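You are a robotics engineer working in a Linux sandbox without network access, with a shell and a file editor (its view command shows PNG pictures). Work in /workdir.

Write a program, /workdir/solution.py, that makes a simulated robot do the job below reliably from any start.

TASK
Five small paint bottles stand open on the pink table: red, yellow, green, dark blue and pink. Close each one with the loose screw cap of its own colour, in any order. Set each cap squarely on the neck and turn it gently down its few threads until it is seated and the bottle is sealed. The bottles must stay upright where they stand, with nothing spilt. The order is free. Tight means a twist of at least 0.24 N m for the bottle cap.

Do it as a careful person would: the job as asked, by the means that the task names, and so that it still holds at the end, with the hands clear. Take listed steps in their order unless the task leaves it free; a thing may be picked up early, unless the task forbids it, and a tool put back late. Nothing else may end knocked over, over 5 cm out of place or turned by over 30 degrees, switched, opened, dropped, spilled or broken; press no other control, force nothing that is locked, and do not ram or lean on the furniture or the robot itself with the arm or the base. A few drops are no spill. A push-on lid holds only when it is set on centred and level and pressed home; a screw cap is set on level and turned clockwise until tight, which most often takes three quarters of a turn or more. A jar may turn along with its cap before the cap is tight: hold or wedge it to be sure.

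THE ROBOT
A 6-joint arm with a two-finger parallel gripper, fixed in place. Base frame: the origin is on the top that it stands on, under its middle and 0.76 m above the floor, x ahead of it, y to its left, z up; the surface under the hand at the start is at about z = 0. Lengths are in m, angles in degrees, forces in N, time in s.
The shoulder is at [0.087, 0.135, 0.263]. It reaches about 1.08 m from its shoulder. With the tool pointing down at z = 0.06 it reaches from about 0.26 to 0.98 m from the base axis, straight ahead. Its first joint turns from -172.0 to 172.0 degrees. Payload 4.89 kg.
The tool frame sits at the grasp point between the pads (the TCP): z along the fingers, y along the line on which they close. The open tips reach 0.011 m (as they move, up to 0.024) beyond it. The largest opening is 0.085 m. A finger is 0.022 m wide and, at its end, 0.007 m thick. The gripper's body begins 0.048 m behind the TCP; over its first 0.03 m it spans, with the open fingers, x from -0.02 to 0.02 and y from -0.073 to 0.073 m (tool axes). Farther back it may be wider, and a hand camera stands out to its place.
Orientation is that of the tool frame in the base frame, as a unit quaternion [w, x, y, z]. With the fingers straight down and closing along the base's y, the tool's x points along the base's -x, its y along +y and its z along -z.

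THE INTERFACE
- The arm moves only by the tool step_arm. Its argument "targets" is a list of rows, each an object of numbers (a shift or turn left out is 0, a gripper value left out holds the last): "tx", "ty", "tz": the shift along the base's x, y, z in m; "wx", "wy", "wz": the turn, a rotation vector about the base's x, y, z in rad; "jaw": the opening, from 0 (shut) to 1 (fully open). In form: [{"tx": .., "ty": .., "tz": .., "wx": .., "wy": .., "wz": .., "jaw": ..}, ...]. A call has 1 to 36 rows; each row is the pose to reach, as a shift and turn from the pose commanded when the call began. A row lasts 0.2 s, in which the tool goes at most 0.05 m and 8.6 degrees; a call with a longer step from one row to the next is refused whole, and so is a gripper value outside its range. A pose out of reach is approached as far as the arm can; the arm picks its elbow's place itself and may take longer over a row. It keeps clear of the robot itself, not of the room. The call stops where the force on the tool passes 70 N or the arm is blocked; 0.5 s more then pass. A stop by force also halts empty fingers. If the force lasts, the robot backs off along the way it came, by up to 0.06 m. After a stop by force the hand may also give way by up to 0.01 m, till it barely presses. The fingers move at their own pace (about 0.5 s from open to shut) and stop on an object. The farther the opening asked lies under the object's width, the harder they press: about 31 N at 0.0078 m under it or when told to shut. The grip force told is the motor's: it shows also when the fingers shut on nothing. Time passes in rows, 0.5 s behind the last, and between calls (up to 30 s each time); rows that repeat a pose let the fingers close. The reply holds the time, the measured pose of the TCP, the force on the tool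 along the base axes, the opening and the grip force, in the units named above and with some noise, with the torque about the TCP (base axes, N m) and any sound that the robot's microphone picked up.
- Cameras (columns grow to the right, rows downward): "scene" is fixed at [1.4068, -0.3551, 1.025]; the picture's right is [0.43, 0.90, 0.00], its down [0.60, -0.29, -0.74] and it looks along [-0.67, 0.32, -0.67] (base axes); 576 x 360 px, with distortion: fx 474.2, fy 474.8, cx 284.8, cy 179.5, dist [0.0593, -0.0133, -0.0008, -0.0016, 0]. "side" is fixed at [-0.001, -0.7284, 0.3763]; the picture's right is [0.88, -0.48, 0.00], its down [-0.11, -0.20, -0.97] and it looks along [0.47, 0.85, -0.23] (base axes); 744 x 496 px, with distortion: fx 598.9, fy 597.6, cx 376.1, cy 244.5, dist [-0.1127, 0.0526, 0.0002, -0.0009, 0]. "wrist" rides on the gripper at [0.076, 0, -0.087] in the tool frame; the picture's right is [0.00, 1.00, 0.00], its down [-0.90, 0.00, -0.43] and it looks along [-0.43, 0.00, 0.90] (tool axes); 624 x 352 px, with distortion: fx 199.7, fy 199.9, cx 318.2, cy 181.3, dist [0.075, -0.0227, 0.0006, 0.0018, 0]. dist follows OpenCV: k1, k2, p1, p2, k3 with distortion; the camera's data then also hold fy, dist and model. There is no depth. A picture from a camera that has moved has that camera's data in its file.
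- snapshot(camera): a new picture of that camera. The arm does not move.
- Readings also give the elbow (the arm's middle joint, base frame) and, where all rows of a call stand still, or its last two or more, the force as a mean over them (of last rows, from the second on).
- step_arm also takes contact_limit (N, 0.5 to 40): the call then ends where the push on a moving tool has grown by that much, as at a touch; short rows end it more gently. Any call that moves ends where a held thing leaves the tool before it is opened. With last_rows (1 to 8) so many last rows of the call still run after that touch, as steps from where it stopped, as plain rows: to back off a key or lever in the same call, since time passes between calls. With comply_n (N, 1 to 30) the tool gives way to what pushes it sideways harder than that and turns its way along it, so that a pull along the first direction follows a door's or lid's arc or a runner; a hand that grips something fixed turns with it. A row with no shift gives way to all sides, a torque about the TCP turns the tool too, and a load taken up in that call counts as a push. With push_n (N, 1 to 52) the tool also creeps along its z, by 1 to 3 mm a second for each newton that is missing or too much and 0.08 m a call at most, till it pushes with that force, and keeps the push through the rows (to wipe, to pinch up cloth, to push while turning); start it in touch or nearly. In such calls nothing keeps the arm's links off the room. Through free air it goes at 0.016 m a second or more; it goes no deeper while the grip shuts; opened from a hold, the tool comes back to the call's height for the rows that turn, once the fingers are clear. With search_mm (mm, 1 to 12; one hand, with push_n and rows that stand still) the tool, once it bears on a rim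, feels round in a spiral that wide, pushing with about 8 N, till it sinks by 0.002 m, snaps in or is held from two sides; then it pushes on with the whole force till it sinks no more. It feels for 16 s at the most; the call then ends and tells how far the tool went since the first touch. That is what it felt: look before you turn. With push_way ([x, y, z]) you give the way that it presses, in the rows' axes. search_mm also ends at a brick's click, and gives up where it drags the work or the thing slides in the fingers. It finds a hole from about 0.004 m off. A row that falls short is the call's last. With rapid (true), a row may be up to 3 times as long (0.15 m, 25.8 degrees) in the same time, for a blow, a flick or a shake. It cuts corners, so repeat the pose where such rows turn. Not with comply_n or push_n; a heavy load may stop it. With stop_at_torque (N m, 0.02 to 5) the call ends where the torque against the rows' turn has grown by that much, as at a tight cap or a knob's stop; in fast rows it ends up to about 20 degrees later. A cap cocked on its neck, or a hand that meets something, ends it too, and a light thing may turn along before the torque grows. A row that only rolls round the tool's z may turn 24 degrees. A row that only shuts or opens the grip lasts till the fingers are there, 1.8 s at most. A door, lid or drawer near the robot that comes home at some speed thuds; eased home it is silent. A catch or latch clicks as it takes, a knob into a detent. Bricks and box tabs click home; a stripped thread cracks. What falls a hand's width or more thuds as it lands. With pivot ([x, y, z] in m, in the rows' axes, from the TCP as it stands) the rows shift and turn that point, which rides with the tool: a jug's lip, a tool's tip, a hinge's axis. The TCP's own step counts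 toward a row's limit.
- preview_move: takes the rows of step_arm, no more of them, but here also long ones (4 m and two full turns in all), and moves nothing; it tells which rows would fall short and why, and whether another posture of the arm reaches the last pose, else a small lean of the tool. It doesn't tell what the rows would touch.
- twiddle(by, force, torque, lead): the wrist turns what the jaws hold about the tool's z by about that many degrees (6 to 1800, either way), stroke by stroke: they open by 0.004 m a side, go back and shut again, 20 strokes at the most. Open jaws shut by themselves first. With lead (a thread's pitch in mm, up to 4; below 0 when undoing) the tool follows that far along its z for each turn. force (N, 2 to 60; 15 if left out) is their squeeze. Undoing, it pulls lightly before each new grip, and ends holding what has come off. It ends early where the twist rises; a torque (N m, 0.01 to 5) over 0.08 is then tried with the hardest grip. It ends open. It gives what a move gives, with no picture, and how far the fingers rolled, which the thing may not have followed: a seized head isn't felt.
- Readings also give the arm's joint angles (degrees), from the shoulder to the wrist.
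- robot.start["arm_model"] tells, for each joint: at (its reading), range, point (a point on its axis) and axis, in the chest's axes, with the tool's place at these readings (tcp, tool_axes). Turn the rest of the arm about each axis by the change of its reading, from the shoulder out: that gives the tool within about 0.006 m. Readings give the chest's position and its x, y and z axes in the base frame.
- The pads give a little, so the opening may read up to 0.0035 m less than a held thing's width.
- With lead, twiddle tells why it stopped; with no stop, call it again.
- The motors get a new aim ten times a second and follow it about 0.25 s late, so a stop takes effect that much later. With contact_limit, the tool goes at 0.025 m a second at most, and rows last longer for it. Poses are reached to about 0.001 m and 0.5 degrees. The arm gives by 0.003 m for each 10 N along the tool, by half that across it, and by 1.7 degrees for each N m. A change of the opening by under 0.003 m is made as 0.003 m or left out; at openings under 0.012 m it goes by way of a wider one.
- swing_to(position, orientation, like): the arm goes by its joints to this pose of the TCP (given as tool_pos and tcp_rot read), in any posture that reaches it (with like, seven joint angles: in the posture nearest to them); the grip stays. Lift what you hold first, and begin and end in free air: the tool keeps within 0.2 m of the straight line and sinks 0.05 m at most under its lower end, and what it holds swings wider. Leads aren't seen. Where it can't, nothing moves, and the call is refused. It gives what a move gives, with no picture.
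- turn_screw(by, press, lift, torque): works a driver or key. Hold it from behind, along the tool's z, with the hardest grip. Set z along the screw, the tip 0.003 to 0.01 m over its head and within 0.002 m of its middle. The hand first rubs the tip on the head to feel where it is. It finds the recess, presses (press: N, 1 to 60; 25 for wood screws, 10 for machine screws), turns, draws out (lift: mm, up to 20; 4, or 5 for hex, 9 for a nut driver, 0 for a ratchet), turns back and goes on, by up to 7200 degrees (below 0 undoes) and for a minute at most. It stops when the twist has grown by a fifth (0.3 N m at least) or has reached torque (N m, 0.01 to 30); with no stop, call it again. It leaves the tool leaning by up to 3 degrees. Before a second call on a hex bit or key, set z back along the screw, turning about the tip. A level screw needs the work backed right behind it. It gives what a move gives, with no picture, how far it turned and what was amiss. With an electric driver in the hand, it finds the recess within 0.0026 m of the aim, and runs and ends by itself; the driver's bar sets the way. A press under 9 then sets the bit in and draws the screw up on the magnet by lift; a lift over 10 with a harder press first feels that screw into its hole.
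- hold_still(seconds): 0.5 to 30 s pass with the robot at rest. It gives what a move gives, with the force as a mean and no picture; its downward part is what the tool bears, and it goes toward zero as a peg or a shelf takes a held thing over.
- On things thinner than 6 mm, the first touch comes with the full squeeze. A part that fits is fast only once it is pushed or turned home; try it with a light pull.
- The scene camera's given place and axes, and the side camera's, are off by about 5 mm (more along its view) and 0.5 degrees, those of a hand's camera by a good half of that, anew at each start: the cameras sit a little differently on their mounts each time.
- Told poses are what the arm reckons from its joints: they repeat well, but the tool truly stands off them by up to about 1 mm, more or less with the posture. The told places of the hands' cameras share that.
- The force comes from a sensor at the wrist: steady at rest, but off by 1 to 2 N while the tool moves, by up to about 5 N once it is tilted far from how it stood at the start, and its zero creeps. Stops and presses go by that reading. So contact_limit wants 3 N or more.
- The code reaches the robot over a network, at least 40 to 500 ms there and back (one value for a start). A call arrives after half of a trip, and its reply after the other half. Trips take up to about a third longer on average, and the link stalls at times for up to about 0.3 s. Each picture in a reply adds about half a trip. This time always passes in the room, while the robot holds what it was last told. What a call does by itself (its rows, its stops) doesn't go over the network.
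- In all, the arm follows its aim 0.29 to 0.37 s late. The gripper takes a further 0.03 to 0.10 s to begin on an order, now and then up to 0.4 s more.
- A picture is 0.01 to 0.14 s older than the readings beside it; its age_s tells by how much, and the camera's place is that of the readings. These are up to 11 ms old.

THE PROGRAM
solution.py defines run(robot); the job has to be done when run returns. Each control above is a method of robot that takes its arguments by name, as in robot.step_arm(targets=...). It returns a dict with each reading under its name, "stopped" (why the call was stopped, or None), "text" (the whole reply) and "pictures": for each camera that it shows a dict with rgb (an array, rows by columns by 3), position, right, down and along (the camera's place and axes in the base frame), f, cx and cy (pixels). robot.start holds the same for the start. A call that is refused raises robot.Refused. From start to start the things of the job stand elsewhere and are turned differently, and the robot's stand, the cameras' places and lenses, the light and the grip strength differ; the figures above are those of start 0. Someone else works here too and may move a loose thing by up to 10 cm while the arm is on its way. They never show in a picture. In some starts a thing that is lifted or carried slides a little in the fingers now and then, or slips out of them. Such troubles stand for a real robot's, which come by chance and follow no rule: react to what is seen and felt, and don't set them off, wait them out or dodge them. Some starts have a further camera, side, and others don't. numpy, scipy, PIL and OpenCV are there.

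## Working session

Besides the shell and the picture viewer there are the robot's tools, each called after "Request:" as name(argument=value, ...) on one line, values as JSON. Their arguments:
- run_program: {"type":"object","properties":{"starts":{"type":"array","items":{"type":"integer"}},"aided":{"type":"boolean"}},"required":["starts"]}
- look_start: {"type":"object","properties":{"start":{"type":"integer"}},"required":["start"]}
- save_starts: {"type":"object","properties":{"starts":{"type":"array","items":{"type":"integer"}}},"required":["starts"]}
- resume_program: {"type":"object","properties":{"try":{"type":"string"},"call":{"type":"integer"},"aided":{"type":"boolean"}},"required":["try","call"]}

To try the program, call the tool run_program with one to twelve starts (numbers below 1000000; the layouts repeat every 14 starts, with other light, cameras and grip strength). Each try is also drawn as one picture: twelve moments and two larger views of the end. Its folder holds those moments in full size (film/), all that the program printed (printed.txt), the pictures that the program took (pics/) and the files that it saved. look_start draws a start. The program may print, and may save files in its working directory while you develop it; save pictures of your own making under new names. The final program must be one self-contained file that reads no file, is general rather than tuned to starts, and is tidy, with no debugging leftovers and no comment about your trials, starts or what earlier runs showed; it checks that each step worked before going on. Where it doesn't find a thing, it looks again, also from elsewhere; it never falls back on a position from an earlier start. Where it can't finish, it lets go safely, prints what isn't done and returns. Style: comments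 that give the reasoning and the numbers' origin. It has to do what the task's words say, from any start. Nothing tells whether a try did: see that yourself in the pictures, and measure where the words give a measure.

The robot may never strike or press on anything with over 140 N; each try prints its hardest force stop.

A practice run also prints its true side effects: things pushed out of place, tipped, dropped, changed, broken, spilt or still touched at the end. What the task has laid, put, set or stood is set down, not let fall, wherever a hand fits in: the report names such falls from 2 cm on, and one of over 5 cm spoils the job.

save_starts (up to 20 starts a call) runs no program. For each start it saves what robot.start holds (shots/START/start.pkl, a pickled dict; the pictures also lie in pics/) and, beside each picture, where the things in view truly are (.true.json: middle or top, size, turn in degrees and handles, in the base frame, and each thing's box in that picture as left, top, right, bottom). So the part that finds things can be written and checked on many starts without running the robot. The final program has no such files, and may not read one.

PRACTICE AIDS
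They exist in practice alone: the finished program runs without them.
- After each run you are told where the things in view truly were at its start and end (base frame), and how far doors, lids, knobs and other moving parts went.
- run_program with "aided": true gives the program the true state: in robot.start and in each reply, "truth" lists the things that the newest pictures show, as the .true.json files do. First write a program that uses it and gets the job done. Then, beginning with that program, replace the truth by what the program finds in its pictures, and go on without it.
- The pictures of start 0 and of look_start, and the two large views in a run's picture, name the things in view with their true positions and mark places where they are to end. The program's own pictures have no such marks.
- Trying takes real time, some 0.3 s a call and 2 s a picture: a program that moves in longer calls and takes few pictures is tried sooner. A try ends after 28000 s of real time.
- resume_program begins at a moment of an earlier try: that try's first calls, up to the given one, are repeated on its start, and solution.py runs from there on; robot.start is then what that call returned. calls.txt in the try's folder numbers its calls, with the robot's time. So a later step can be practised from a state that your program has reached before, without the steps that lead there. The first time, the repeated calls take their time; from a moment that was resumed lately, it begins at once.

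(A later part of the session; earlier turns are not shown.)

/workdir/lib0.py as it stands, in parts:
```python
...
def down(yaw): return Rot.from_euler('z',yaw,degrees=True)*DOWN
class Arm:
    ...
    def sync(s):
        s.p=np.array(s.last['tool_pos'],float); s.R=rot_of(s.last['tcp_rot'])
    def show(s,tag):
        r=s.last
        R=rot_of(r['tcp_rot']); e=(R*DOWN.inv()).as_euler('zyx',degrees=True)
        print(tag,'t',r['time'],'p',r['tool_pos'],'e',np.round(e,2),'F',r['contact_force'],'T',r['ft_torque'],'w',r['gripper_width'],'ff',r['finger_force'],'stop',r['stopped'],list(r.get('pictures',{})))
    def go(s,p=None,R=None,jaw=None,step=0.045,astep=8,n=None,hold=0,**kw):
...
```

Request:
resume_program(try="002_start0", call=29, aided=true)

```text
start 0: the program ran to its end; ended at 86 s after 30 calls; force stops 0; side effects: none; picture: runs/003_start0/film.png
truly, at the start (base frame, m): bottle of green watercolour middle [0.665, -0.165, 0.055], turned -72.0 degrees; bottle of red watercolour middle [0.516, -0.028, 0.055], turned -11.0 degrees; bottle of yellow watercolour middle [0.619, -0.016, 0.055], turned 68.0 degrees; bottle of dark blue watercolour middle [0.317, -0.125, 0.055], turned -22.0 degrees; bottle of pink watercolour middle [0.868, 0.156, 0.055], turned -159.0 degrees; bottle cap middle [0.728, -0.021, 0.008], turned 45.0 degrees; bottle cap middle [0.622, -0.127, 0.008], turned 45.0 degrees; scalloped card middle [0.405, 0.111, 0.001], turned 20.0 degrees; bottle cap middle [0.834, 0.085, 0.008], turned 45.0 degrees; bottle cap middle [0.516, -0.233, 0.008], turned 45.0 degrees; green-hub syringe middle [0.725, 0.257, 0.005], turned -49.0 degrees; green-hub syringe plunger middle [0.749, 0.277, 0.006], slid to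 -0.0 (shut 0.0, open 0.053); yellow-hub syringe middle [0.703, 0.286, 0.005], turned -42.0 degrees; stacked paper cup middle [0.266, 0.03, 0.025], turned 169.0 degrees; stacked paper cup middle [0.265, 0.025, 0.026], turned -159.0 degrees; stacked paper cup middle [0.264, 0.02, 0.027], turned -5.0 degrees
truly, at the end (base frame, m): bottle of green watercolour middle [0.665, -0.165, 0.055], turned -72.0 degrees; bottle of red watercolour middle [0.518, -0.029, 0.055], turned 136.0 degrees; bottle of yellow watercolour middle [0.619, -0.016, 0.055], turned 68.0 degrees; bottle of dark blue watercolour middle [0.317, -0.125, 0.055], turned -22.0 degrees; bottle of pink watercolour middle [0.868, 0.156, 0.055], turned -159.0 degrees; bottle cap middle [0.518, -0.029, 0.106], turned 26.0 degrees; bottle cap middle [0.622, -0.127, 0.008], turned 45.0 degrees; scalloped card middle [0.405, 0.111, 0.001], turned 20.0 degrees; bottle cap middle [0.728, -0.021, 0.008], turned 45.0 degrees; innermost cup of the lying stack middle [0.26, -0.002, 0.03], turned -13.0 degrees; stacked paper cup middle [0.261, 0.003, 0.029], turned 175.0 degrees; stacked paper cup middle [0.262, 0.009, 0.028], turned 154.0 degrees; stacked paper cup middle [0.263, 0.014, 0.027], turned -20.0 degrees; stacked paper cup middle [0.264, 0.02, 0.027], turned -5.0 degrees; stacked paper cup middle [0.265, 0.025, 0.026], turned -159.0 degrees; stacked paper cup middle [0.266, 0.03, 0.025], turned 169.0 degrees
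truly, parts that move: green-hub syringe plunger slides from 0 (shut) to 53 (open) mm: -0 at the start, -0 to -0 on the way, -0 at the end; blue-hub syringe plunger slides from 0 (shut) to 53 (open) mm: 30.6 at the start, 30.6 to 30.6 on the way, 30.6 at the end
4] F [-0.3, 0.2, 23.2] T [-0.14, 0.06, 0.11] w 0.0272 ff 30.5 stop None []
      [('bottle of red ', [0.518, -0.029, 0.055], -135.0, 0), ('bottle cap', [0.518, -0.029, 0.106], 116.0, 0)]
turn -30 t 71.0 p [0.5183, -0.0288, 0.1185] e [-29.91  -0.03   0.11] F [0.9, -1.2, 25.5] T [-0.08, 0.1, 0.15] w 0.0272 ff 31.5 stop None []
      [('bottle of red ', [0.518, -0.029, 0.055], -145.0, 0), ('bottle cap', [0.518, -0.029, 0.106], 106.0, 0)]
turn -40 t 72.4 p [0.5182, -0.0286, 0.1185] e [-4.013e+01 -4.000e-02  1.100e-01] F [-1.0, 0.6, 26.0] T [-0.05, 0.09, 0.14] w 0.0272 ff 31.1 stop None []
      [('bottle of red ', [0.518, -0.029, 0.055], -155.0, 0), ('bottle cap', [0.518, -0.029, 0.106], 96.0, 0)]
turn -50 t 73.7 p [0.5186, -0.0285, 0.1185] e [-49.95  -0.1   -0.05] F [1.3, -1.0, 24.9] T [-0.05, -0.02, 0.14] w 0.0272 ff 31.8 stop None []
      [('bottle of red ', [0.519, -0.028, 0.055], -165.0, 0), ('bottle cap', [0.519, -0.028, 0.106], 86.0, 0)]
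turn -60 t 75.2 p [0.5185, -0.0284, 0.1185] e [-59.9   0.   -0. ] F [-1.6, 0.8, 25.9] T [-0.07, 0.01, 0.17] w 0.0272 ff 30.6 stop None []
      [('bottle of red ', [0.519, -0.028, 0.055], -174.0, 0), ('bottle cap', [0.519, -0.028, 0.106], 76.0, 0)]
turn -70 t 76.8 p [0.5187, -0.0288, 0.1186] e [-7.021e+01 -7.000e-02  9.000e-02] F [0.8, 2.3, 26.0] T [-0.06, 0.05, 0.1] w 0.0272 ff 30.6 stop None []
      [('bottle of red ', [0.519, -0.028, 0.055], 175.0, 0), ('bottle cap', [0.519, -0.028, 0.106], 65.0, 0)]
turn -80 t 78.0 p [0.5183, -0.0287, 0.1186] e [-7.977e+01 -9.000e-02 -7.000e-02] F [-0.3, 0.8, 23.3] T [-0.08, 0.06, 0.14] w 0.0272 ff 30.5 stop None []
      [('bottle of red ', [0.519, -0.028, 0.055], 166.0, 0), ('bottle cap', [0.519, -0.028, 0.106], 56.0, 0)]
turn -90 t 79.5 p [0.5182, -0.0286, 0.1186] e [-90.08  -0.16  -0.  ] F [-0.2, -0.6, 25.6] T [-0.04, 0.0, 0.16] w 0.0272 ff 30.2 stop None []
      [('bottle of red ', [0.518, -0.028, 0.055], 155.0, 0), ('bottle cap', [0.518, -0.028, 0.106], 46.0, 0)]
turn -100 t 80.8 p [0.5188, -0.0284, 0.1185] e [-100.14    0.     -0.  ] F [-0.4, 0.3, 25.9] T [0.0, 0.06, 0.15] w 0.0272 ff 30.7 stop None []
      [('bottle of red ', [0.519, -0.028, 0.055], 145.0, 0), ('bottle cap', [0.519, -0.028, 0.106], 36.0, 0)]
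turn -110 t 82.2 p [0.5182, -0.0289, 0.1185] e [-1.0995e+02 -9.0000e-02  7.0000e-02] F [-1.5, 0.9, 26.3] T [-0.16, 0.08, 0.16] w 0.0272 ff 31.1 stop None []
      [('bottle of red ', [0.519, -0.029, 0.055], 136.0, 0), ('bottle cap', [0.519, -0.029, 0.106], 26.0, 0)]
```

```bash
cd /workdir; head -34 runs/003_start0/printed.txt | cut -c1-220
```

```text
s t 35.9 p [0.517, -0.0279, 0.1247] e [-1.4973e+02 -2.2000e-01  6.0000e-02] F [-0.2, 1.8, 15.5] T [-0.1, 0.21, 0.03] w 0.0272 ff 30.0 stop None []
open t 37.6 p [0.5169, -0.0279, 0.1248] e [-1.4987e+02 -1.1000e-01  3.0000e-02] F [0.3, 0.3, 0.0] T [-0.05, 0.04, 0.01] w 0.0384 ff 0.0 stop None []
      [('bottle of red ', [0.517, -0.028, 0.055], -14.0, 0), ('bottle cap', [0.517, -0.028, 0.106], -104.0, 0)]
back t 46.0 p [0.5162, -0.0277, 0.1189] e [120.    -0.27   0.24] F [0.2, 0.2, -0.4] T [-0.05, 0.04, 0.01] w 0.0384 ff 0.1 stop None []
      [('bottle of red ', [0.517, -0.028, 0.055], -14.0, 0), ('bottle cap', [0.517, -0.028, 0.106], -104.0, 0)]
grip t 47.5 p [0.5162, -0.0277, 0.119] e [119.9   -0.27   0.24] F [0.4, 0.3, 0.3] T [-0.04, 0.05, 0.0] w 0.0272 ff 31.2 stop None []
      [('bottle of red ', [0.517, -0.028, 0.055], -14.0, 0), ('bottle cap', [0.517, -0.028, 0.106], -104.0, 0)]
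push t 49.4 p [0.5171, -0.0278, 0.1189] e [ 1.199e+02 -1.100e-01  2.000e-01] F [-4.4, 2.5, 24.4] T [0.0, 0.29, -0.01] w 0.0272 ff 30.8 stop None []
      [('bottle of red ', [0.517, -0.028, 0.055], -14.0, 0), ('bottle cap', [0.517, -0.028, 0.106], -104.0, 0)]
turn 110 t 50.7 p [0.5175, -0.0279, 0.1188] e [110.11  -0.29   0.22] F [-1.9, 4.7, 26.8] T [0.02, 0.22, 0.03] w 0.0272 ff 31.0 stop None []
      [('bottle of red ', [0.518, -0.028, 0.055], -16.0, 0), ('bottle cap', [0.518, -0.028, 0.106], -114.0, 0)]
turn 100 t 52.2 p [0.518, -0.0281, 0.1187] e [ 1.0014e+02 -1.0000e-02 -1.6000e-01] F [0.2, 2.1, 26.0] T [0.21, 0.03, 0.13] w 0.0272 ff 31.1 stop None []
      [('bottle of red ', [0.518, -0.028, 0.055], -19.0, 0), ('bottle cap', [0.518, -0.028, 0.106], -124.0, 0)]
turn 90 t 53.7 p [0.5185, -0.0284, 0.1187] e [90.08  0.   -0.  ] F [-0.5, 1.0, 23.3] T [-0.04, -0.04, 0.14] w 0.0272 ff 31.2 stop None []
      [('bottle of red ', [0.519, -0.029, 0.055], -26.0, 0), ('bottle cap', [0.519, -0.029, 0.106], -134.0, 0)]
turn 80 t 55.2 p [0.5182, -0.0288, 0.1186] e [ 7.986e+01 -1.600e-01 -1.000e-02] F [-0.3, -0.7, 25.4] T [-0.04, -0.03, 0.16] w 0.0272 ff 30.8 stop None []
      [('bottle of red ', [0.518, -0.029, 0.055], -35.0, 0), ('bottle cap', [0.518, -0.029, 0.106], -145.0, 0)]
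turn 70 t 56.5 p [0.5183, -0.0289, 0.1186] e [ 7.005e+01 -7.000e-02 -9.000e-02] F [1.0, -1.4, 22.4] T [-0.07, -0.03, 0.12] w 0.0272 ff 30.5 stop None []
      [('bottle of red ', [0.518, -0.029, 0.055], -45.0, 0), ('bottle cap', [0.518, -0.029, 0.106], -154.0, 0)]
turn 60 t 58.0 p [0.5179, -0.0288, 0.1186] e [ 5.99e+01 -1.60e-01 -4.00e-02] F [-1.9, 0.4, 26.2] T [-0.01, 0.01, 0.13] w 0.0272 ff 30.5 stop None []
      [('bottle of red ', [0.518, -0.029, 0.055], -55.0, 0), ('bottle cap', [0.518, -0.029, 0.106], -164.0, 0)]
turn 50 t 59.4 p [0.5187, -0.0287, 0.1186] e [50.05  0.   -0.  ] F [1.2, -0.4, 25.7] T [-0.11, -0.01, 0.16] w 0.0272 ff 30.8 stop None []
      [('bottle of red ', [0.519, -0.029, 0.055], -65.0, 0), ('bottle cap', [0.519, -0.029, 0.106], -174.0, 0)]
turn 40 t 60.9 p [0.5184, -0.0289, 0.1186] e [ 4.013e+01 -1.100e-01  4.000e-02] F [0.9, -0.5, 25.7] T [-0.19, 0.0, 0.15] w 0.0272 ff 30.6 stop None []
      [('bottle of red ', [0.519, -0.029, 0.055], -75.0, 0), ('bottle cap', [0.519, -0.029, 0.106], 176.0, 0)]
turn 30 t 62.3 p [0.5184, -0.0291, 0.1186] e [30.02  0.   -0.  ] F [1.3, -0.8, 25.7] T [-0.18, 0.07, 0.14] w 0.0272 ff 30.3 stop None []
      [('bottle of red ', [0.518, -0.029, 0.055], -85.0, 0), ('bottle cap', [0.518, -0.029, 0.106], 166.0, 0)]
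turn 20 t 63.9 p [0.5182, -0.029, 0.1186] e [19.92 -0.09  0.13] F [-0.9, 0.8, 26.5] T [-0.16, 0.08, 0.1] w 0.0272 ff 30.3 stop None []
      [('bottle of red ', [0.518, -0.029, 0.055], -95.0, 0), ('bottle cap', [0.518, -0.029, 0.106], 156.0, 0)]
turn 10 t 65.1 p [0.5182, -0.0291, 0.1186] e [1.01e+01 1.00e-02 1.10e-01] F [-0.7, 0.0, 25.5] T [-0.03, 0.09, 0.16] w 0.0272 ff 31.5 stop None []
      [('bottle of red ', [0.518, -0.029, 0.055], -105.0, 0), ('bottle cap', [0.518, -0.029, 0.106], 146.0, 0)]
turn 0 t 66.6 p [0.5179, -0.0291, 0.1185] e [-0.23  0.   -0.  ] F [-1.2, -3.0, 25.9] T [-0.08, 0.11, 0.09] w 0.0272 ff 30.5 stop None []
      [('bottle of red ', [0.518, -0.029, 0.055], -115.0, 0), ('bottle cap', [0.518, -0.029, 0.106], 135.0, 0)]
turn -10 t 67.9 p [0.5183, -0.0291, 0.1185] e [-9.98 -0.12  0.1 ] F [1.5, -1.0, 24.9] T [-0.1, 0.05, 0.14] w 0.0272 ff 30.8 stop None []
```

```bash
cd /workdir; python3 - <<'E'
s=open('lib0.py').read()
s=s.replace("""        print(tag,'t',r['time'],'p',r['tool_pos'],'e',np.round(e,2),'F',r['contact_force'],'T',r['ft_torque'],'w',r['gripper_width'],'ff',r['finger_force'],'stop',r['stopped'],list(r.get('pictures',{})))""",
"""        tt=''
        for t in r.get('truth',[]):
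            if 'bottle' in t['name'] and np.hypot(t['centre'][0]-r['tool_pos'][0],t['centre'][1]-r['tool_pos'][1])<0.03:
                tt+=' | %s %s %.0f/%s'%('cap' if 'cap' in t['name'] else 'bot',t['centre'],t['yaw'],t['tilt'])
        print(tag,'t',r['time'],'p',r['tool_pos'],'e %.1f %.1f %.1f'%tuple(e),'F',r['contact_force'],'T',r['ft_torque'],'w',r['gripper_width'],r['finger_force'],r['stopped'] or '',tt)
        extra=[l for l in r['text'].split('\\n') if l.split(':')[0] not in r and l!=r['stopped']]
        if extra: print('      ',extra)""")
open('lib0.py','w').write(s)
E
cat > solution.py <<'E'
import sys; sys.path.insert(0,'/workdir')
from lib0 import *
def run(robot):
    a=Arm(robot); b=a.p[:2].copy()
    a.show('s')
    a.go(push_n=1,hold=6); a.show('unload')
    a.go(jaw=0.45,hold=1); a.show('open')
    a.go(None,down(0)); a.go(None,down(120),hold=1); a.show('back')
    a.go(jaw=0,hold=2); a.show('grip')
    yaw=120
    for F in (35,45,52):
        a.go(push_n=F,hold=8); a.show(f'push {F}')
        for k in range(1,9):
            yaw-=5
            a.go(None,down(yaw),astep=2.5,push_n=F,hold=1); a.show(f'turn {yaw}')
    a.go(push_n=1,hold=10); a.show('unload')
    a.go(jaw=0.6,hold=2); a.go(a.p+[0,0,0.1])
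E
```

```text
(no output)
```

Request:
resume_program(try="002_start0", call=29, aided=true)

```text
start 0: the program ran to its end; ended at 96 s after 35 calls; force stops 0; side effects: none; picture: runs/004_start0/film.png
truly, at the start (base frame, m): bottle of green watercolour middle [0.665, -0.165, 0.055], turned -72.0 degrees; bottle of red watercolour middle [0.516, -0.028, 0.055], turned -11.0 degrees; bottle of yellow watercolour middle [0.619, -0.016, 0.055], turned 68.0 degrees; bottle of dark blue watercolour middle [0.317, -0.125, 0.055], turned -22.0 degrees; bottle of pink watercolour middle [0.868, 0.156, 0.055], turned -159.0 degrees; bottle cap middle [0.728, -0.021, 0.008], turned 45.0 degrees; bottle cap middle [0.622, -0.127, 0.008], turned 45.0 degrees; scalloped card middle [0.405, 0.111, 0.001], turned 20.0 degrees; bottle cap middle [0.834, 0.085, 0.008], turned 45.0 degrees; bottle cap middle [0.516, -0.233, 0.008], turned 45.0 degrees; green-hub syringe middle [0.725, 0.257, 0.005], turned -49.0 degrees; green-hub syringe plunger middle [0.749, 0.277, 0.006], slid to -0.0 (shut 0.0, open 0.053); yellow-hub syringe middle [0.703, 0.286, 0.005], turned -42.0 degrees; stacked paper cup middle [0.266, 0.03, 0.025], turned 169.0 degrees; stacked paper cup middle [0.265, 0.025, 0.026], turned -159.0 degrees; stacked paper cup middle [0.264, 0.02, 0.027], turned -5.0 degrees
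truly, at the end (base frame, m): bottle of green watercolour middle [0.665, -0.165, 0.055], turned -72.0 degrees; bottle of red watercolour middle [0.516, -0.027, 0.055], turned -106.0 degrees; bottle of yellow watercolour middle [0.619, -0.016, 0.055], turned 68.0 degrees; bottle of dark blue watercolour middle [0.317, -0.125, 0.055], turned -22.0 degrees; bottle of pink watercolour middle [0.868, 0.156, 0.055], turned -159.0 degrees; bottle cap middle [0.516, -0.027, 0.106], turned 141.0 degrees; bottle cap middle [0.622, -0.127, 0.008], turned 45.0 degrees; scalloped card middle [0.405, 0.111, 0.001], turned 20.0 degrees; bottle cap middle [0.728, -0.021, 0.008], turned 45.0 degrees; innermost cup of the lying stack middle [0.26, -0.002, 0.03], turned -13.0 degrees; stacked paper cup middle [0.261, 0.003, 0.029], turned 175.0 degrees; stacked paper cup middle [0.262, 0.009, 0.028], turned 154.0 degrees; stacked paper cup middle [0.263, 0.014, 0.027], turned -20.0 degrees; stacked paper cup middle [0.264, 0.02, 0.027], turned -5.0 degrees; stacked paper cup middle [0.265, 0.025, 0.026], turned -159.0 degrees; stacked paper cup middle [0.266, 0.03, 0.025], turned 169.0 degrees
truly, parts that move: green-hub syringe plunger slides from 0 (shut) to 53 (open) mm: -0 at the start, -0 to -0 on the way, -0 at the end
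] T [0.06, -0.07, 0.2] w 0.0272 30.7   | bot [0.52, -0.029, 0.055] -53/0 | cap [0.52, -0.029, 0.106] -166/0
turn 50 t 74.0 p [0.5198, -0.0297, 0.1105] e 50.3 -0.0 -0.1 F [1.0, -1.6, 42.9] T [-0.06, 0.03, 0.27] w 0.0272 30.5   | bot [0.52, -0.029, 0.055] -57/0 | cap [0.52, -0.029, 0.106] -170/0
turn 45 t 75.5 p [0.5199, -0.0295, 0.1105] e 44.9 -0.1 0.0 F [1.0, -0.9, 43.2] T [-0.09, -0.04, 0.2] w 0.0272 30.4   | bot [0.521, -0.029, 0.055] -62/0 | cap [0.521, -0.029, 0.106] -176/0
turn 40 t 76.8 p [0.52, -0.0293, 0.1105] e 40.1 0.0 -0.0 F [-2.2, 0.2, 46.0] T [-0.06, 0.01, 0.19] w 0.0272 30.9   | bot [0.521, -0.029, 0.055] -67/0 | cap [0.521, -0.029, 0.106] 179/0
push 52 t 79.3 p [0.52, -0.0293, 0.1105] e 39.6 -0.1 0.0 F [0.3, 2.2, 50.8] T [-0.03, 0.05, 0.07] w 0.0272 30.7   | bot [0.521, -0.029, 0.055] -67/0 | cap [0.521, -0.029, 0.106] 179/0
turn 35 t 80.6 p [0.5201, -0.0296, 0.1103] e 35.7 -0.3 0.3 F [0.5, 1.4, 50.4] T [-0.02, 0.01, 0.24] w 0.0272 30.8   | bot [0.521, -0.029, 0.055] -71/0 | cap [0.521, -0.029, 0.106] 176/0
turn 30 t 82.1 p [0.5202, -0.0296, 0.1102] e 29.7 -0.0 -0.1 F [-1.7, -1.6, 50.8] T [0.2, -0.06, 0.25] w 0.0272 30.2   | bot [0.521, -0.029, 0.055] -76/0 | cap [0.521, -0.029, 0.106] 170/0
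turn 25 t 83.4 p [0.5206, -0.0296, 0.1101] e 25.0 -0.1 0.1 F [-0.5, 2.4, 54.3] T [-0.04, 0.02, 0.28] w 0.0276 30.8   | bot [0.521, -0.029, 0.055] -81/0 | cap [0.521, -0.029, 0.106] 166/0
turn 20 t 84.7 p [0.5209, -0.03, 0.1101] e 20.0 -0.2 0.2 F [1.0, -2.3, 53.1] T [0.0, 0.07, 0.25] w 0.0276 30.8   | bot [0.521, -0.03, 0.055] -86/0 | cap [0.521, -0.03, 0.106] 161/0
turn 15 t 86.2 p [0.5207, -0.03, 0.1101] e 15.1 0.0 -0.0 F [-2.2, -1.2, 54.1] T [0.03, 0.01, 0.26] w 0.0276 30.7   | bot [0.521, -0.03, 0.055] -90/0 | cap [0.521, -0.03, 0.106] 156/0
turn 10 t 87.7 p [0.5207, -0.03, 0.11] e 9.9 0.0 0.1 F [2.2, 0.2, 50.3] T [-0.01, -0.02, 0.24] w 0.0276 30.4   | bot [0.521, -0.03, 0.055] -96/0 | cap [0.521, -0.03, 0.106] 151/0
turn 5 t 89.0 p [0.5207, -0.03, 0.11] e 4.9 0.0 0.1 F [2.7, 0.9, 50.2] T [-0.08, 0.05, 0.22] w 0.0276 30.7   | bot [0.521, -0.03, 0.055] -100/0 | cap [0.521, -0.03, 0.106] 146/0
turn 0 t 90.3 p [0.5205, -0.0299, 0.11] e 0.0 -0.1 -0.0 F [1.0, -2.2, 49.8] T [-0.04, 0.06, 0.25] w 0.0276 30.5   | bot [0.521, -0.03, 0.055] -105/0 | cap [0.521, -0.03, 0.106] 141/0
unload t 93.2 p [0.5161, -0.028, 0.1101] e -0.3 1.1 0.5 F [0.3, -0.1, 0.1] T [-0.02, 0.03, 0.0] w 0.0276 31.0   | bot [0.516, -0.027, 0.055] -106/1 | cap [0.516, -0.028, 0.106] 141/1
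```

```bash
cd /workdir; cat runs/004_start0/printed.txt | cut -c1-250
```

```text
s t 35.9 p [0.517, -0.0279, 0.1247] e -149.7 -0.2 0.1 F [-0.2, 1.8, 15.5] T [-0.1, 0.21, 0.03] w 0.0272 30.0   | bot [0.517, -0.028, 0.055] -14/0 | cap [0.517, -0.028, 0.106] -104/0
unload t 38.0 p [0.5167, -0.0277, 0.1248] e -149.9 -0.1 0.0 F [0.3, -0.2, 0.4] T [-0.03, 0.04, 0.01] w 0.0272 30.5   | bot [0.517, -0.027, 0.055] -14/0 | cap [0.517, -0.028, 0.106] -104/0
open t 39.3 p [0.5167, -0.0277, 0.1248] e -149.9 -0.1 0.0 F [0.1, 0.0, 0.3] T [0.0, 0.02, 0.01] w 0.0384 0.2   | bot [0.517, -0.027, 0.055] -14/0 | cap [0.517, -0.027, 0.106] -104/0
back t 47.7 p [0.5164, -0.0275, 0.1241] e 120.0 -0.2 0.1 F [-0.4, 0.0, 0.0] T [-0.01, -0.06, 0.02] w 0.0384 0.1   | bot [0.517, -0.027, 0.055] -14/0 | cap [0.517, -0.027, 0.106] -104/0
grip t 49.2 p [0.5164, -0.0274, 0.1242] e 119.9 -0.2 0.1 F [0.1, 0.4, 0.9] T [-0.04, 0.03, 0.01] w 0.0272 30.8   | bot [0.517, -0.027, 0.055] -14/0 | cap [0.517, -0.028, 0.106] -104/0
push 35 t 51.7 p [0.5177, -0.0281, 0.1239] e 119.9 -0.4 -0.1 F [-5.2, 2.7, 34.5] T [0.02, 0.26, -0.01] w 0.0272 30.5   | bot [0.518, -0.028, 0.055] -14/1 | cap [0.518, -0.028, 0.106] -105/0
turn 115 t 53.1 p [0.5181, -0.0284, 0.1239] e 115.2 -0.3 0.1 F [-4.3, 2.3, 36.5] T [-0.07, 0.11, 0.02] w 0.0272 30.3   | bot [0.518, -0.028, 0.055] -14/1 | cap [0.519, -0.028, 0.106] -109/1
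turn 110 t 54.6 p [0.5182, -0.0285, 0.1238] e 109.8 -0.3 0.1 F [-2.6, 3.5, 33.4] T [0.01, 0.06, 0.03] w 0.0272 31.2   | bot [0.518, -0.028, 0.055] -15/1 | cap [0.519, -0.028, 0.106] -115/1
turn 105 t 55.9 p [0.5182, -0.0285, 0.1237] e 105.5 -0.1 -0.1 F [-1.7, 3.4, 35.6] T [0.01, -0.01, 0.05] w 0.0272 30.8   | bot [0.518, -0.028, 0.055] -16/1 | cap [0.519, -0.028, 0.106] -119/1
turn 100 t 57.4 p [0.519, -0.0278, 0.1235] e 99.7 0.1 0.1 F [-0.7, 4.2, 35.3] T [-0.09, 0.06, 0.09] w 0.0272 30.9   | bot [0.519, -0.028, 0.055] -19/0 | cap [0.519, -0.028, 0.106] -125/0
turn 95 t 58.7 p [0.5197, -0.028, 0.1234] e 95.2 0.0 0.3 F [0.2, 4.2, 35.2] T [-0.1, -0.02, 0.08] w 0.0272 31.2   | bot [0.52, -0.028, 0.055] -23/0 | cap [0.52, -0.028, 0.106] -129/0
turn 90 t 60.2 p [0.5201, -0.0283, 0.1233] e 90.2 -0.2 -0.2 F [2.2, 1.8, 34.4] T [0.02, -0.06, 0.11] w 0.0272 30.8   | bot [0.521, -0.029, 0.055] -28/0 | cap [0.521, -0.029, 0.106] -134/0
turn 85 t 61.8 p [0.5204, -0.0288, 0.1234] e 85.1 -0.2 -0.0 F [1.6, 1.5, 35.0] T [-0.06, -0.15, 0.14] w 0.0272 31.3   | bot [0.521, -0.029, 0.055] -29/0 | cap [0.521, -0.029, 0.106] -139/0
turn 80 t 63.2 p [0.5207, -0.0292, 0.1233] e 80.0 0.2 0.0 F [2.1, 0.9, 34.6] T [-0.07, -0.06, 0.18] w 0.0272 30.4   | bot [0.521, -0.029, 0.055] -31/0 | cap [0.521, -0.029, 0.106] -144/0
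push 45 t 65.8 p [0.5207, -0.0295, 0.1162] e 79.8 -0.0 0.2 F [2.5, 1.4, 42.7] T [-0.02, -0.03, 0.05] w 0.0272 31.3   | bot [0.521, -0.029, 0.055] -31/0 | cap [0.521, -0.029, 0.106] -145/0
turn 75 t 67.1 p [0.5199, -0.0298, 0.1106] e 74.9 0.0 -0.0 F [2.2, -2.9, 34.6] T [-0.02, -0.14, 0.11] w 0.0272 31.2   | bot [0.52, -0.03, 0.055] -33/0 | cap [0.52, -0.03, 0.106] -147/0
turn 70 t 68.4 p [0.5196, -0.0297, 0.1105] e 70.3 -0.0 0.2 F [-0.3, -1.3, 46.0] T [0.0, 0.03, 0.25] w 0.0272 30.6   | bot [0.52, -0.029, 0.055] -37/0 | cap [0.52, -0.029, 0.106] -151/0
turn 65 t 69.9 p [0.5201, -0.0293, 0.1106] e 64.9 0.1 0.1 F [2.2, 1.7, 45.1] T [-0.03, 0.02, 0.18] w 0.0272 30.6   | bot [0.521, -0.029, 0.055] -43/0 | cap [0.521, -0.029, 0.106] -156/0
turn 60 t 71.2 p [0.52, -0.0298, 0.1106] e 60.3 0.1 0.1 F [0.9, -1.1, 42.5] T [-0.13, -0.01, 0.22] w 0.0272 30.8   | bot [0.52, -0.029, 0.055] -47/0 | cap [0.52, -0.029, 0.106] -161/0
turn 55 t 72.7 p [0.5198, -0.0294, 0.1105] e 54.6 0.1 -0.1 F [-2.8, -0.1, 46.3] T [0.06, -0.07, 0.2] w 0.0272 30.7   | bot [0.52, -0.029, 0.055] -53/0 | cap [0.52, -0.029, 0.106] -166/0
turn 50 t 74.0 p [0.5198, -0.0297, 0.1105] e 50.3 -0.0 -0.1 F [1.0, -1.6, 42.9] T [-0.06, 0.03, 0.27] w 0.0272 30.5   | bot [0.52, -0.029, 0.055] -57/0 | cap [0.52, -0.029, 0.106] -170/0
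turn 45 t 75.5 p [0.5199, -0.0295, 0.1105] e 44.9 -0.1 0.0 F [1.0, -0.9, 43.2] T [-0.09, -0.04, 0.2] w 0.0272 30.4   | bot [0.521, -0.029, 0.055] -62/0 | cap [0.521, -0.029, 0.106] -176/0
turn 40 t 76.8 p [0.52, -0.0293, 0.1105] e 40.1 0.0 -0.0 F [-2.2, 0.2, 46.0] T [-0.06, 0.01, 0.19] w 0.0272 30.9   | bot [0.521, -0.029, 0.055] -67/0 | cap [0.521, -0.029, 0.106] 179/0
push 52 t 79.3 p [0.52, -0.0293, 0.1105] e 39.6 -0.1 0.0 F [0.3, 2.2, 50.8] T [-0.03, 0.05, 0.07] w 0.0272 30.7   | bot [0.521, -0.029, 0.055] -67/0 | cap [0.521, -0.029, 0.106] 179/0
turn 35 t 80.6 p [0.5201, -0.0296, 0.1103] e 35.7 -0.3 0.3 F [0.5, 1.4, 50.4] T [-0.02, 0.01, 0.24] w 0.0272 30.8   | bot [0.521, -0.029, 0.055] -71/0 | cap [0.521, -0.029, 0.106] 176/0
turn 30 t 82.1 p [0.5202, -0.0296, 0.1102] e 29.7 -0.0 -0.1 F [-1.7, -1.6, 50.8] T [0.2, -0.06, 0.25] w 0.0272 30.2   | bot [0.521, -0.029, 0.055] -76/0 | cap [0.521, -0.029, 0.106] 170/0
turn 25 t 83.4 p [0.5206, -0.0296, 0.1101] e 25.0 -0.1 0.1 F [-0.5, 2.4, 54.3] T [-0.04, 0.02, 0.28] w 0.0276 30.8   | bot [0.521, -0.029, 0.055] -81/0 | cap [0.521, -0.029, 0.106] 166/0
turn 20 t 84.7 p [0.5209, -0.03, 0.1101] e 20.0 -0.2 0.2 F [1.0, -2.3, 53.1] T [0.0, 0.07, 0.25] w 0.0276 30.8   | bot [0.521, -0.03, 0.055] -86/0 | cap [0.521, -0.03, 0.106] 161/0
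turn 15 t 86.2 p [0.5207, -0.03, 0.1101] e 15.1 0.0 -0.0 F [-2.2, -1.2, 54.1] T [0.03, 0.01, 0.26] w 0.0276 30.7   | bot [0.521, -0.03, 0.055] -90/0 | cap [0.521, -0.03, 0.106] 156/0
turn 10 t 87.7 p [0.5207, -0.03, 0.11] e 9.9 0.0 0.1 F [2.2, 0.2, 50.3] T [-0.01, -0.02, 0.24] w 0.0276 30.4   | bot [0.521, -0.03, 0.055] -96/0 | cap [0.521, -0.03, 0.106] 151/0
turn 5 t 89.0 p [0.5207, -0.03, 0.11] e 4.9 0.0 0.1 F [2.7, 0.9, 50.2] T [-0.08, 0.05, 0.22] w 0.0276 30.7   | bot [0.521, -0.03, 0.055] -100/0 | cap [0.521, -0.03, 0.106] 146/0
turn 0 t 90.3 p [0.5205, -0.0299, 0.11] e 0.0 -0.1 -0.0 F [1.0, -2.2, 49.8] T [-0.04, 0.06, 0.25] w 0.0276 30.5   | bot [0.521, -0.03, 0.055] -105/0 | cap [0.521, -0.03, 0.106] 141/0
unload t 93.2 p [0.5161, -0.028, 0.1101] e -0.3 1.1 0.5 F [0.3, -0.1, 0.1] T [-0.02, 0.03, 0.0] w 0.0276 31.0   | bot [0.516, -0.027, 0.055] -106/1 | cap [0.516, -0.028, 0.106] 141/1
```

```bash
cd /workdir; cat > solution.py <<'E'
import sys; sys.path.insert(0,'/workdir')
from lib0 import *
def run(robot):
    a=Arm(robot); b=a.p[:2].copy()
    a.go(push_n=1,hold=6); a.show('unload')
    a.go(jaw=0.45,hold=1); a.show('open')
    a.go([*b,0.15]); a.go(None,down(0),jaw=0.014/0.085); a.go(None,down(120),hold=1); a.show('back')
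    a.go([*b,0.13],step=0.002,contact_limit=4); a.show('touch')
    yaw=120
    p0=a.p.copy()
    def level(F):
        # bring the measured pose back over the axis
        for i in range(2):
            a.sync()
            a.go([*p0[:2],a.p[2]],down(yaw),push_n=F,hold=3); a.show(f'  level {F}')
    for F in (15,30,42,52):
        a.go(push_n=F,hold=5); a.show(f'push {F}')
        level(F)
    for k in range(1,14):
        yaw-=4
        a.sync()
        a.go(None,Rot.from_euler('z',-4,degrees=True)*a.R,astep=2,push_n=F); a.show(f'turn {yaw}')
    for F in (35,15,1):
        level(F)
    a.go(a.p+[0,0,0.05]); a.show('up')
E
```

```text
(no output)
```

Request:
resume_program(try="002_start0", call=29, aided=true)

```text
start 0: the program ran to its end; ended at 96 s after 38 calls; force stops 0; side effects: none; picture: runs/005_start0/film.png
truly, at the start (base frame, m): bottle of green watercolour middle [0.665, -0.165, 0.055], turned -72.0 degrees; bottle of red watercolour middle [0.516, -0.028, 0.055], turned -11.0 degrees; bottle of yellow watercolour middle [0.619, -0.016, 0.055], turned 68.0 degrees; bottle of dark blue watercolour middle [0.317, -0.125, 0.055], turned -22.0 degrees; bottle of pink watercolour middle [0.868, 0.156, 0.055], turned -159.0 degrees; bottle cap middle [0.728, -0.021, 0.008], turned 45.0 degrees; bottle cap middle [0.622, -0.127, 0.008], turned 45.0 degrees; scalloped card middle [0.405, 0.111, 0.001], turned 20.0 degrees; bottle cap middle [0.834, 0.085, 0.008], turned 45.0 degrees; bottle cap middle [0.516, -0.233, 0.008], turned 45.0 degrees; green-hub syringe middle [0.725, 0.257, 0.005], turned -49.0 degrees; green-hub syringe plunger middle [0.749, 0.277, 0.006], slid to -0.0 (shut 0.0, open 0.053); yellow-hub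 syringe middle [0.703, 0.286, 0.005], turned -42.0 degrees; stacked paper cup middle [0.266, 0.03, 0.025], turned 169.0 degrees; stacked paper cup middle [0.265, 0.025, 0.026], turned -159.0 degrees; stacked paper cup middle [0.264, 0.02, 0.027], turned -5.0 degrees
truly, at the end (base frame, m): bottle of green watercolour middle [0.665, -0.165, 0.055], turned -72.0 degrees; bottle of red watercolour middle [0.521, -0.027, 0.055], turned -33.0 degrees; bottle of yellow watercolour middle [0.619, -0.016, 0.055], turned 68.0 degrees; bottle of dark blue watercolour middle [0.317, -0.125, 0.055], turned -22.0 degrees; bottle of pink watercolour middle [0.868, 0.156, 0.055], turned -159.0 degrees; bottle cap middle [0.521, -0.027, 0.106], turned -156.0 degrees; bottle cap middle [0.622, -0.127, 0.008], turned 45.0 degrees; scalloped card middle [0.405, 0.111, 0.001], turned 20.0 degrees; bottle cap middle [0.728, -0.021, 0.008], turned 45.0 degrees; innermost cup of the lying stack middle [0.26, -0.002, 0.03], turned -13.0 degrees; stacked paper cup middle [0.261, 0.003, 0.029], turned 175.0 degrees; stacked paper cup middle [0.262, 0.009, 0.028], turned 154.0 degrees; stacked paper cup middle [0.263, 0.014, 0.027], turned -20.0 degrees; stacked paper cup middle [0.264, 0.02, 0.027], turned -5.0 degrees; stacked paper cup middle [0.265, 0.025, 0.026], turned -159.0 degrees; stacked paper cup middle [0.266, 0.03, 0.025], turned 169.0 degrees
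truly, parts that move: green-hub syringe plunger slides from 0 (shut) to 53 (open) mm: -0 at the start, -0 to -0 on the way, -0 at the end
1/0
turn 88 t 80.2 p [0.5174, -0.0274, 0.1368] e 88.7 -0.0 0.2 F [-6.1, 1.6, 51.9] T [0.03, 0.2, 0.21] w 0.0116 4.2   | bot [0.519, -0.026, 0.055] -18/0 | cap [0.519, -0.026, 0.105] -135/0
turn 84 t 81.3 p [0.5176, -0.0272, 0.1368] e 84.6 -0.1 0.4 F [-4.7, 1.5, 51.9] T [-0.01, 0.31, 0.22] w 0.0116 4.1   | bot [0.52, -0.026, 0.055] -20/0 | cap [0.52, -0.026, 0.105] -139/0
turn 80 t 82.6 p [0.5177, -0.027, 0.1368] e 80.8 -0.1 0.2 F [-5.8, 2.1, 52.3] T [-0.05, 0.2, 0.21] w 0.0116 4.4   | bot [0.52, -0.026, 0.055] -21/0 | cap [0.52, -0.026, 0.105] -143/0
turn 76 t 83.7 p [0.5182, -0.0267, 0.1368] e 76.8 -0.3 0.4 F [-3.3, 3.8, 51.8] T [0.08, 0.2, 0.28] w 0.0112 3.7   | bot [0.52, -0.026, 0.055] -24/0 | cap [0.52, -0.026, 0.105] -147/0
turn 72 t 84.8 p [0.5187, -0.0268, 0.1368] e 72.8 -0.7 0.4 F [-1.5, 3.5, 51.1] T [-0.06, 0.11, 0.22] w 0.0108 2.5   | bot [0.521, -0.026, 0.055] -28/0 | cap [0.521, -0.026, 0.105] -151/0
turn 68 t 85.9 p [0.5192, -0.0271, 0.1368] e 68.8 -0.8 0.5 F [-0.9, 2.3, 53.0] T [0.01, 0.04, 0.24] w 0.0108 2.0   | bot [0.522, -0.027, 0.055] -32/0 | cap [0.522, -0.027, 0.105] -155/0
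  level 35 t 87.4 p [0.517, -0.0281, 0.1373] e 67.3 -0.4 0.2 F [4.7, 1.8, 36.8] T [0.13, -0.28, 0.01] w 0.0108 2.0   | bot [0.521, -0.028, 0.055] -34/1 | cap [0.52, -0.028, 0.106] -157/1
  level 35 t 88.9 p [0.5174, -0.0284, 0.1373] e 68.1 0.0 0.3 F [4.2, 2.4, 33.7] T [0.32, -0.23, -0.02] w 0.0104 1.8   | bot [0.521, -0.028, 0.055] -33/1 | cap [0.52, -0.028, 0.106] -156/1
  level 15 t 90.4 p [0.5145, -0.0283, 0.1379] e 68.1 0.4 0.3 F [3.2, 0.6, 16.9] T [0.16, -0.2, 0.01] w 0.0104 0.6   | bot [0.519, -0.028, 0.056] -33/3 | cap [0.517, -0.028, 0.106] -156/2
  level 15 t 91.9 p [0.5157, -0.0282, 0.1379] e 67.7 0.1 -0.2 F [2.6, 1.2, 14.1] T [0.12, -0.14, 0.0] w 0.0104 1.3   | bot [0.52, -0.028, 0.055] -33/2 | cap [0.518, -0.028, 0.106] -156/2
  level 1 t 93.3 p [0.5155, -0.0286, 0.1384] e 68.1 0.4 -0.4 F [0.0, 0.5, 0.4] T [-0.04, -0.04, 0.01] w 0.014 0.0 stopped in row 4: the held thing left the tool; the commanded pose is now the measured one  | bot [0.521, -0.028, 0.055] -33/2 | cap [0.52, -0.029, 0.106] -156/2
  level 1 t 94.8 p [0.517, -0.0287, 0.1376] e 68.1 0.1 0.1 F [0.1, -0.1, 0.4] T [0.01, -0.05, 0.01] w 0.014 0.2   | bot [0.521, -0.027, 0.055] -33/0 | cap [0.521, -0.027, 0.106] -156/0
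up t 95.9 p [0.5166, -0.0284, 0.187] e 68.1 0.1 0.1 F [0.5, 0.4, -0.3] T [-0.05, 0.07, 0.0] w 0.014 0.1   | bot [0.521, -0.027, 0.055] -33/0 | cap [0.521, -0.027, 0.106] -156/0
```

```bash
cd /workdir; cat runs/005_start0/printed.txt | grep -v "mean force" | cut -c1-250 | head -24
```

```text
unload t 38.0 p [0.5167, -0.0277, 0.1248] e -149.9 -0.1 0.0 F [0.3, -0.2, 0.4] T [-0.03, 0.04, 0.01] w 0.0272 30.5   | bot [0.517, -0.027, 0.055] -14/0 | cap [0.517, -0.028, 0.106] -104/0
open t 39.3 p [0.5167, -0.0277, 0.1248] e -149.9 -0.1 0.0 F [0.1, 0.0, 0.3] T [0.0, 0.02, 0.01] w 0.0384 0.2   | bot [0.517, -0.027, 0.055] -14/0 | cap [0.517, -0.027, 0.106] -104/0
back t 48.6 p [0.5167, -0.0282, 0.1492] e 119.7 -0.1 0.1 F [0.1, 0.3, -0.5] T [-0.04, 0.02, 0.01] w 0.0144 0.0   | bot [0.517, -0.027, 0.055] -14/0 | cap [0.517, -0.027, 0.106] -104/0
touch t 50.8 p [0.5167, -0.0285, 0.1381] e 119.7 0.1 0.1 F [0.0, 0.3, 0.9] T [-0.02, 0.04, 0.02] w 0.0144 0.3 stopped in row 8: the force on the tool changed by as much as was asked; the commanded pose now lies on the row's line, as far along as the 
push 15 t 52.7 p [0.5168, -0.0285, 0.1378] e 119.7 -0.1 0.1 F [-2.3, 0.8, 15.8] T [0.01, 0.09, 0.01] w 0.0148 0.8   | bot [0.517, -0.027, 0.055] -14/0 | cap [0.517, -0.027, 0.106] -104/0
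  level 15 t 54.2 p [0.5167, -0.0285, 0.1378] e 120.2 -0.3 -0.0 F [-0.7, 0.0, 13.1] T [-0.02, 0.04, -0.01] w 0.0144 0.1   | bot [0.517, -0.027, 0.055] -14/0 | cap [0.517, -0.027, 0.106] -104/0
  level 15 t 55.7 p [0.5167, -0.0285, 0.1378] e 120.2 -0.3 -0.0 F [-1.8, 0.4, 13.4] T [0.0, 0.06, 0.01] w 0.0144 0.0   | bot [0.517, -0.027, 0.055] -14/0 | cap [0.517, -0.027, 0.106] -104/0
push 30 t 57.6 p [0.5168, -0.0287, 0.1372] e 120.2 0.1 -0.1 F [-4.7, 2.4, 29.9] T [-0.04, 0.29, 0.0] w 0.0144 1.4   | bot [0.518, -0.028, 0.055] -14/0 | cap [0.518, -0.028, 0.106] -104/0
  level 30 t 59.1 p [0.5168, -0.0287, 0.1372] e 120.2 0.1 -0.1 F [-4.5, 2.1, 29.7] T [0.0, 0.29, 0.0] w 0.0144 1.6   | bot [0.518, -0.028, 0.055] -14/0 | cap [0.518, -0.028, 0.106] -104/0
  level 30 t 60.6 p [0.517, -0.0286, 0.1372] e 119.8 0.1 -0.1 F [-5.2, 1.8, 29.1] T [-0.03, 0.25, 0.0] w 0.0144 1.3   | bot [0.518, -0.028, 0.055] -14/0 | cap [0.518, -0.028, 0.106] -104/0
push 42 t 62.6 p [0.517, -0.029, 0.1374] e 119.7 -0.3 -0.0 F [-7.6, -0.7, 41.9] T [-0.02, 0.29, 0.01] w 0.0112 3.9   | bot [0.518, -0.028, 0.055] -14/0 | cap [0.519, -0.027, 0.106] -104/0
  level 42 t 64.1 p [0.5171, -0.0289, 0.1373] e 119.7 0.1 -0.2 F [-7.1, -0.6, 41.6] T [-0.03, 0.24, 0.01] w 0.0116 4.2   | bot [0.518, -0.027, 0.055] -14/0 | cap [0.518, -0.027, 0.106] -104/0
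  level 42 t 65.6 p [0.517, -0.0287, 0.1373] e 120.3 -0.3 -0.2 F [-6.8, -2.7, 43.9] T [-0.12, 0.36, -0.01] w 0.0116 4.6   | bot [0.518, -0.027, 0.055] -14/0 | cap [0.518, -0.027, 0.106] -104/0
push 52 t 67.5 p [0.5169, -0.0289, 0.1371] e 120.3 -0.2 -0.1 F [-7.8, -0.3, 52.1] T [-0.03, 0.49, 0.01] w 0.012 6.0   | bot [0.518, -0.027, 0.055] -13/0 | cap [0.518, -0.027, 0.106] -104/0
  level 52 t 69.0 p [0.5169, -0.0289, 0.1371] e 119.9 -0.2 0.1 F [-7.1, -2.2, 54.0] T [-0.02, 0.41, 0.02] w 0.012 5.5   | bot [0.518, -0.027, 0.055] -13/0 | cap [0.518, -0.027, 0.106] -104/0
  level 52 t 70.5 p [0.517, -0.0287, 0.1371] e 119.8 -0.1 -0.3 F [-4.7, -3.6, 51.1] T [0.01, 0.28, 0.01] w 0.012 5.2   | bot [0.518, -0.027, 0.055] -14/0 | cap [0.518, -0.027, 0.106] -104/0
turn 116 t 71.6 p [0.5178, -0.0286, 0.1372] e 116.2 0.3 -0.2 F [-7.8, -3.7, 51.7] T [-0.06, 0.4, 0.07] w 0.0123 7.4   | bot [0.519, -0.027, 0.055] -14/0 | cap [0.519, -0.027, 0.106] -108/0
turn 112 t 73.0 p [0.5176, -0.0286, 0.1371] e 112.2 0.3 -0.2 F [-7.3, -1.2, 51.7] T [0.04, 0.27, 0.09] w 0.012 6.0   | bot [0.519, -0.027, 0.055] -14/0 | cap [0.519, -0.027, 0.106] -112/0
turn 108 t 74.1 p [0.5176, -0.0286, 0.1371] e 108.4 0.2 0.1 F [-8.1, -1.5, 51.8] T [-0.05, 0.24, 0.09] w 0.012 5.6   | bot [0.519, -0.027, 0.055] -14/0 | cap [0.519, -0.027, 0.106] -116/0
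turn 104 t 75.2 p [0.5177, -0.0284, 0.137] e 104.3 0.2 0.1 F [-7.2, -1.4, 52.2] T [-0.03, 0.35, 0.14] w 0.012 5.7   | bot [0.519, -0.027, 0.055] -14/0 | cap [0.519, -0.027, 0.106] -120/0
turn 100 t 76.5 p [0.5177, -0.0282, 0.137] e 100.4 0.2 0.1 F [-7.5, -0.8, 51.6] T [-0.11, 0.31, 0.13] w 0.0123 6.2   | bot [0.519, -0.027, 0.055] -15/0 | cap [0.519, -0.027, 0.106] -124/0
turn 96 t 77.8 p [0.5172, -0.0279, 0.1367] e 96.3 -0.2 0.0 F [-7.2, -2.1, 52.2] T [-0.04, 0.36, 0.2] w 0.012 5.6   | bot [0.519, -0.027, 0.055] -16/0 | cap [0.519, -0.027, 0.106] -128/0
turn 92 t 78.9 p [0.5173, -0.0276, 0.1367] e 92.6 0.0 -0.0 F [-6.7, -1.3, 52.0] T [0.03, 0.3, 0.21] w 0.012 5.6   | bot [0.519, -0.027, 0.055] -16/0 | cap [0.519, -0.027, 0.106] -131/0
turn 88 t 80.2 p [0.5174, -0.0274, 0.1368] e 88.7 -0.0 0.2 F [-6.1, 1.6, 51.9] T [0.03, 0.2, 0.21] w 0.0116 4.2   | bot [0.519, -0.026, 0.055] -18/0 | cap [0.519, -0.026, 0.105] -135/0
```

```bash
cd /workdir; cat > /tmp/r.py <<'E'
import pickle, json, numpy as np
for s in range(14):
    d=pickle.load(open(f'shots/{s}/start.pkl','rb'))
    m=d['arm_model']; P=np.array(m['point'])
    T={}
    for c in d['pictures']:
        for t in json.load(open(f'shots/{s}/pics/000_{c}.true.json'))['things']:
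            if 'watercolour' in t['name']: T[t['name']]=t['centre']
    r=[np.hypot(c[0]-P[0][0],c[1]-P[0][1]) for c in T.values()]
    w=d['pictures']['wrist']
    print(s,P[0],d['chest position'],np.round(np.linalg.norm(np.diff(P,axis=0),axis=1),4),round(np.linalg.norm(P[-1]-m['tcp']),4),np.round(sorted(r),3),m['range'][3],m['range'][6], np.round(w['position']-d['tool_pos'],4), np.round(np.degrees(np.arcsin(w['along'][0])),1))
E
python3 /tmp/r.py; python3 - <<'E'
import cv2
ims=[]
import pickle
for s,box in ((0,(400,0,560,190)),):
    im=pickle.load(open(f'/workdir/shots/{s}/start.pkl','rb'))['pictures']['side']['rgb'][:,:,::-1]
    c=im[box[1]:box[3],box[0]:box[2]]
    cv2.imwrite('/tmp/a.png',cv2.resize((255*(c/255.)**0.6).astype('uint8'),None,fx=4,fy=4,interpolation=cv2.INTER_CUBIC))
E
```

```text
0 [0.06 0.   0.  ] [0.0001, 0.0001, 0.2629] [0.138  0.     0.4448 0.392  0.127  0.1414] 0.142 [0.286 0.457 0.559 0.627 0.823] [2.0, 164.0] [-175.0, 175.0] [-0.0756  0.0008  0.0867] 25.4
1 [0.06 0.   0.  ] [-0.0001, -0.0001, 0.2629] [0.138  0.     0.4447 0.392  0.1269 0.1414] 0.142 [0.331 0.401 0.419 0.441 0.891] [2.0, 164.0] [-175.0, 175.0] [-0.0753 -0.0003  0.0865] 25.6
2 [0.06 0.   0.  ] [0.0001, -0.0002, 0.2631] [0.138  0.     0.4448 0.392  0.127  0.1414] 0.142 [0.457 0.512 0.615 0.618 0.687] [2.0, 164.0] [-175.0, 175.0] [-0.0752  0.0001  0.0865] 25.5
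3 [0.06 0.   0.  ] [0.0002, -0.0001, 0.2632] [0.138  0.     0.4447 0.392  0.127  0.1414] 0.142 [0.426 0.48  0.496 0.594 0.615] [2.0, 164.0] [-175.0, 175.0] [-0.0757 -0.0002  0.0863] 25.4
4 [0.06 0.   0.  ] [-0.0001, 0.0002, 0.2631] [0.138  0.     0.4448 0.392  0.127  0.1414] 0.142 [0.324 0.463 0.476 0.538 0.587] [2.0, 164.0] [-175.0, 175.0] [-0.0763  0.001   0.0863] 25.6
5 [0.06 0.   0.  ] [0.0001, -0.0001, 0.2632] [0.138  0.     0.4448 0.392  0.127  0.1414] 0.142 [0.29  0.349 0.428 0.54  0.829] [2.0, 164.0] [-175.0, 175.0] [-0.0765  0.0011  0.0866] 25.5
6 [0.06 0.   0.  ] [0.0, -0.0, 0.2628] [0.138  0.     0.4447 0.392  0.127  0.1414] 0.142 [0.355 0.365 0.444 0.526 0.68 ] [2.0, 164.0] [-175.0, 175.0] [-0.0759 -0.0008  0.0865] 25.5
7 [0.06 0.   0.  ] [-0.0, -0.0, 0.263] [0.138  0.     0.4448 0.392  0.127  0.1415] 0.142 [0.424 0.447 0.565 0.595 0.596] [2.0, 164.0] [-175.0, 175.0] [-0.0754  0.0001  0.0865] 25.5
8 [0.06 0.   0.  ] [0.0001, 0.0001, 0.2629] [0.138  0.     0.4448 0.392  0.127  0.1414] 0.142 [0.348 0.426 0.479 0.532 0.855] [2.0, 164.0] [-175.0, 175.0] [-0.0756  0.001   0.0867] 25.5
9 [0.06 0.   0.  ] [0.0002, -0.0, 0.263] [0.138  0.     0.4448 0.392  0.1271 0.1415] 0.142 [0.416 0.43  0.516 0.553 0.694] [2.0, 164.0] [-175.0, 175.0] [-0.0773 -0.0001  0.0866] 25.5
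10 [0.06 0.   0.  ] [-0.0, 0.0, 0.2628] [0.138  0.     0.4447 0.392  0.127  0.1415] 0.142 [0.379 0.44  0.483 0.5   0.857] [2.0, 164.0] [-175.0, 175.0] [-0.0766 -0.0009  0.0867] 25.5
11 [0.06 0.   0.  ] [-0.0, 0.0001, 0.263] [0.138  0.     0.4447 0.392  0.127  0.1414] 0.142 [0.54  0.559 0.593 0.728 0.739] [2.0, 164.0] [-175.0, 175.0] [-0.0772 -0.0007  0.0865] 25.4
12 [0.06 0.   0.  ] [0.0, -0.0001, 0.263] [0.138  0.     0.4448 0.392  0.1269 0.1415] 0.142 [0.435 0.457 0.47  0.511 0.904] [2.0, 164.0] [-175.0, 175.0] [-0.0766 -0.0012  0.0866] 25.4
13 [0.06 0.   0.  ] [-0.0, 0.0, 0.2628] [0.138  0.     0.4447 0.392  0.1269 0.1414] 0.1421 [0.412 0.489 0.511 0.813 0.925] [2.0, 164.0] [-175.0, 175.0] [-0.0759  0.001   0.0863] 25.4
```

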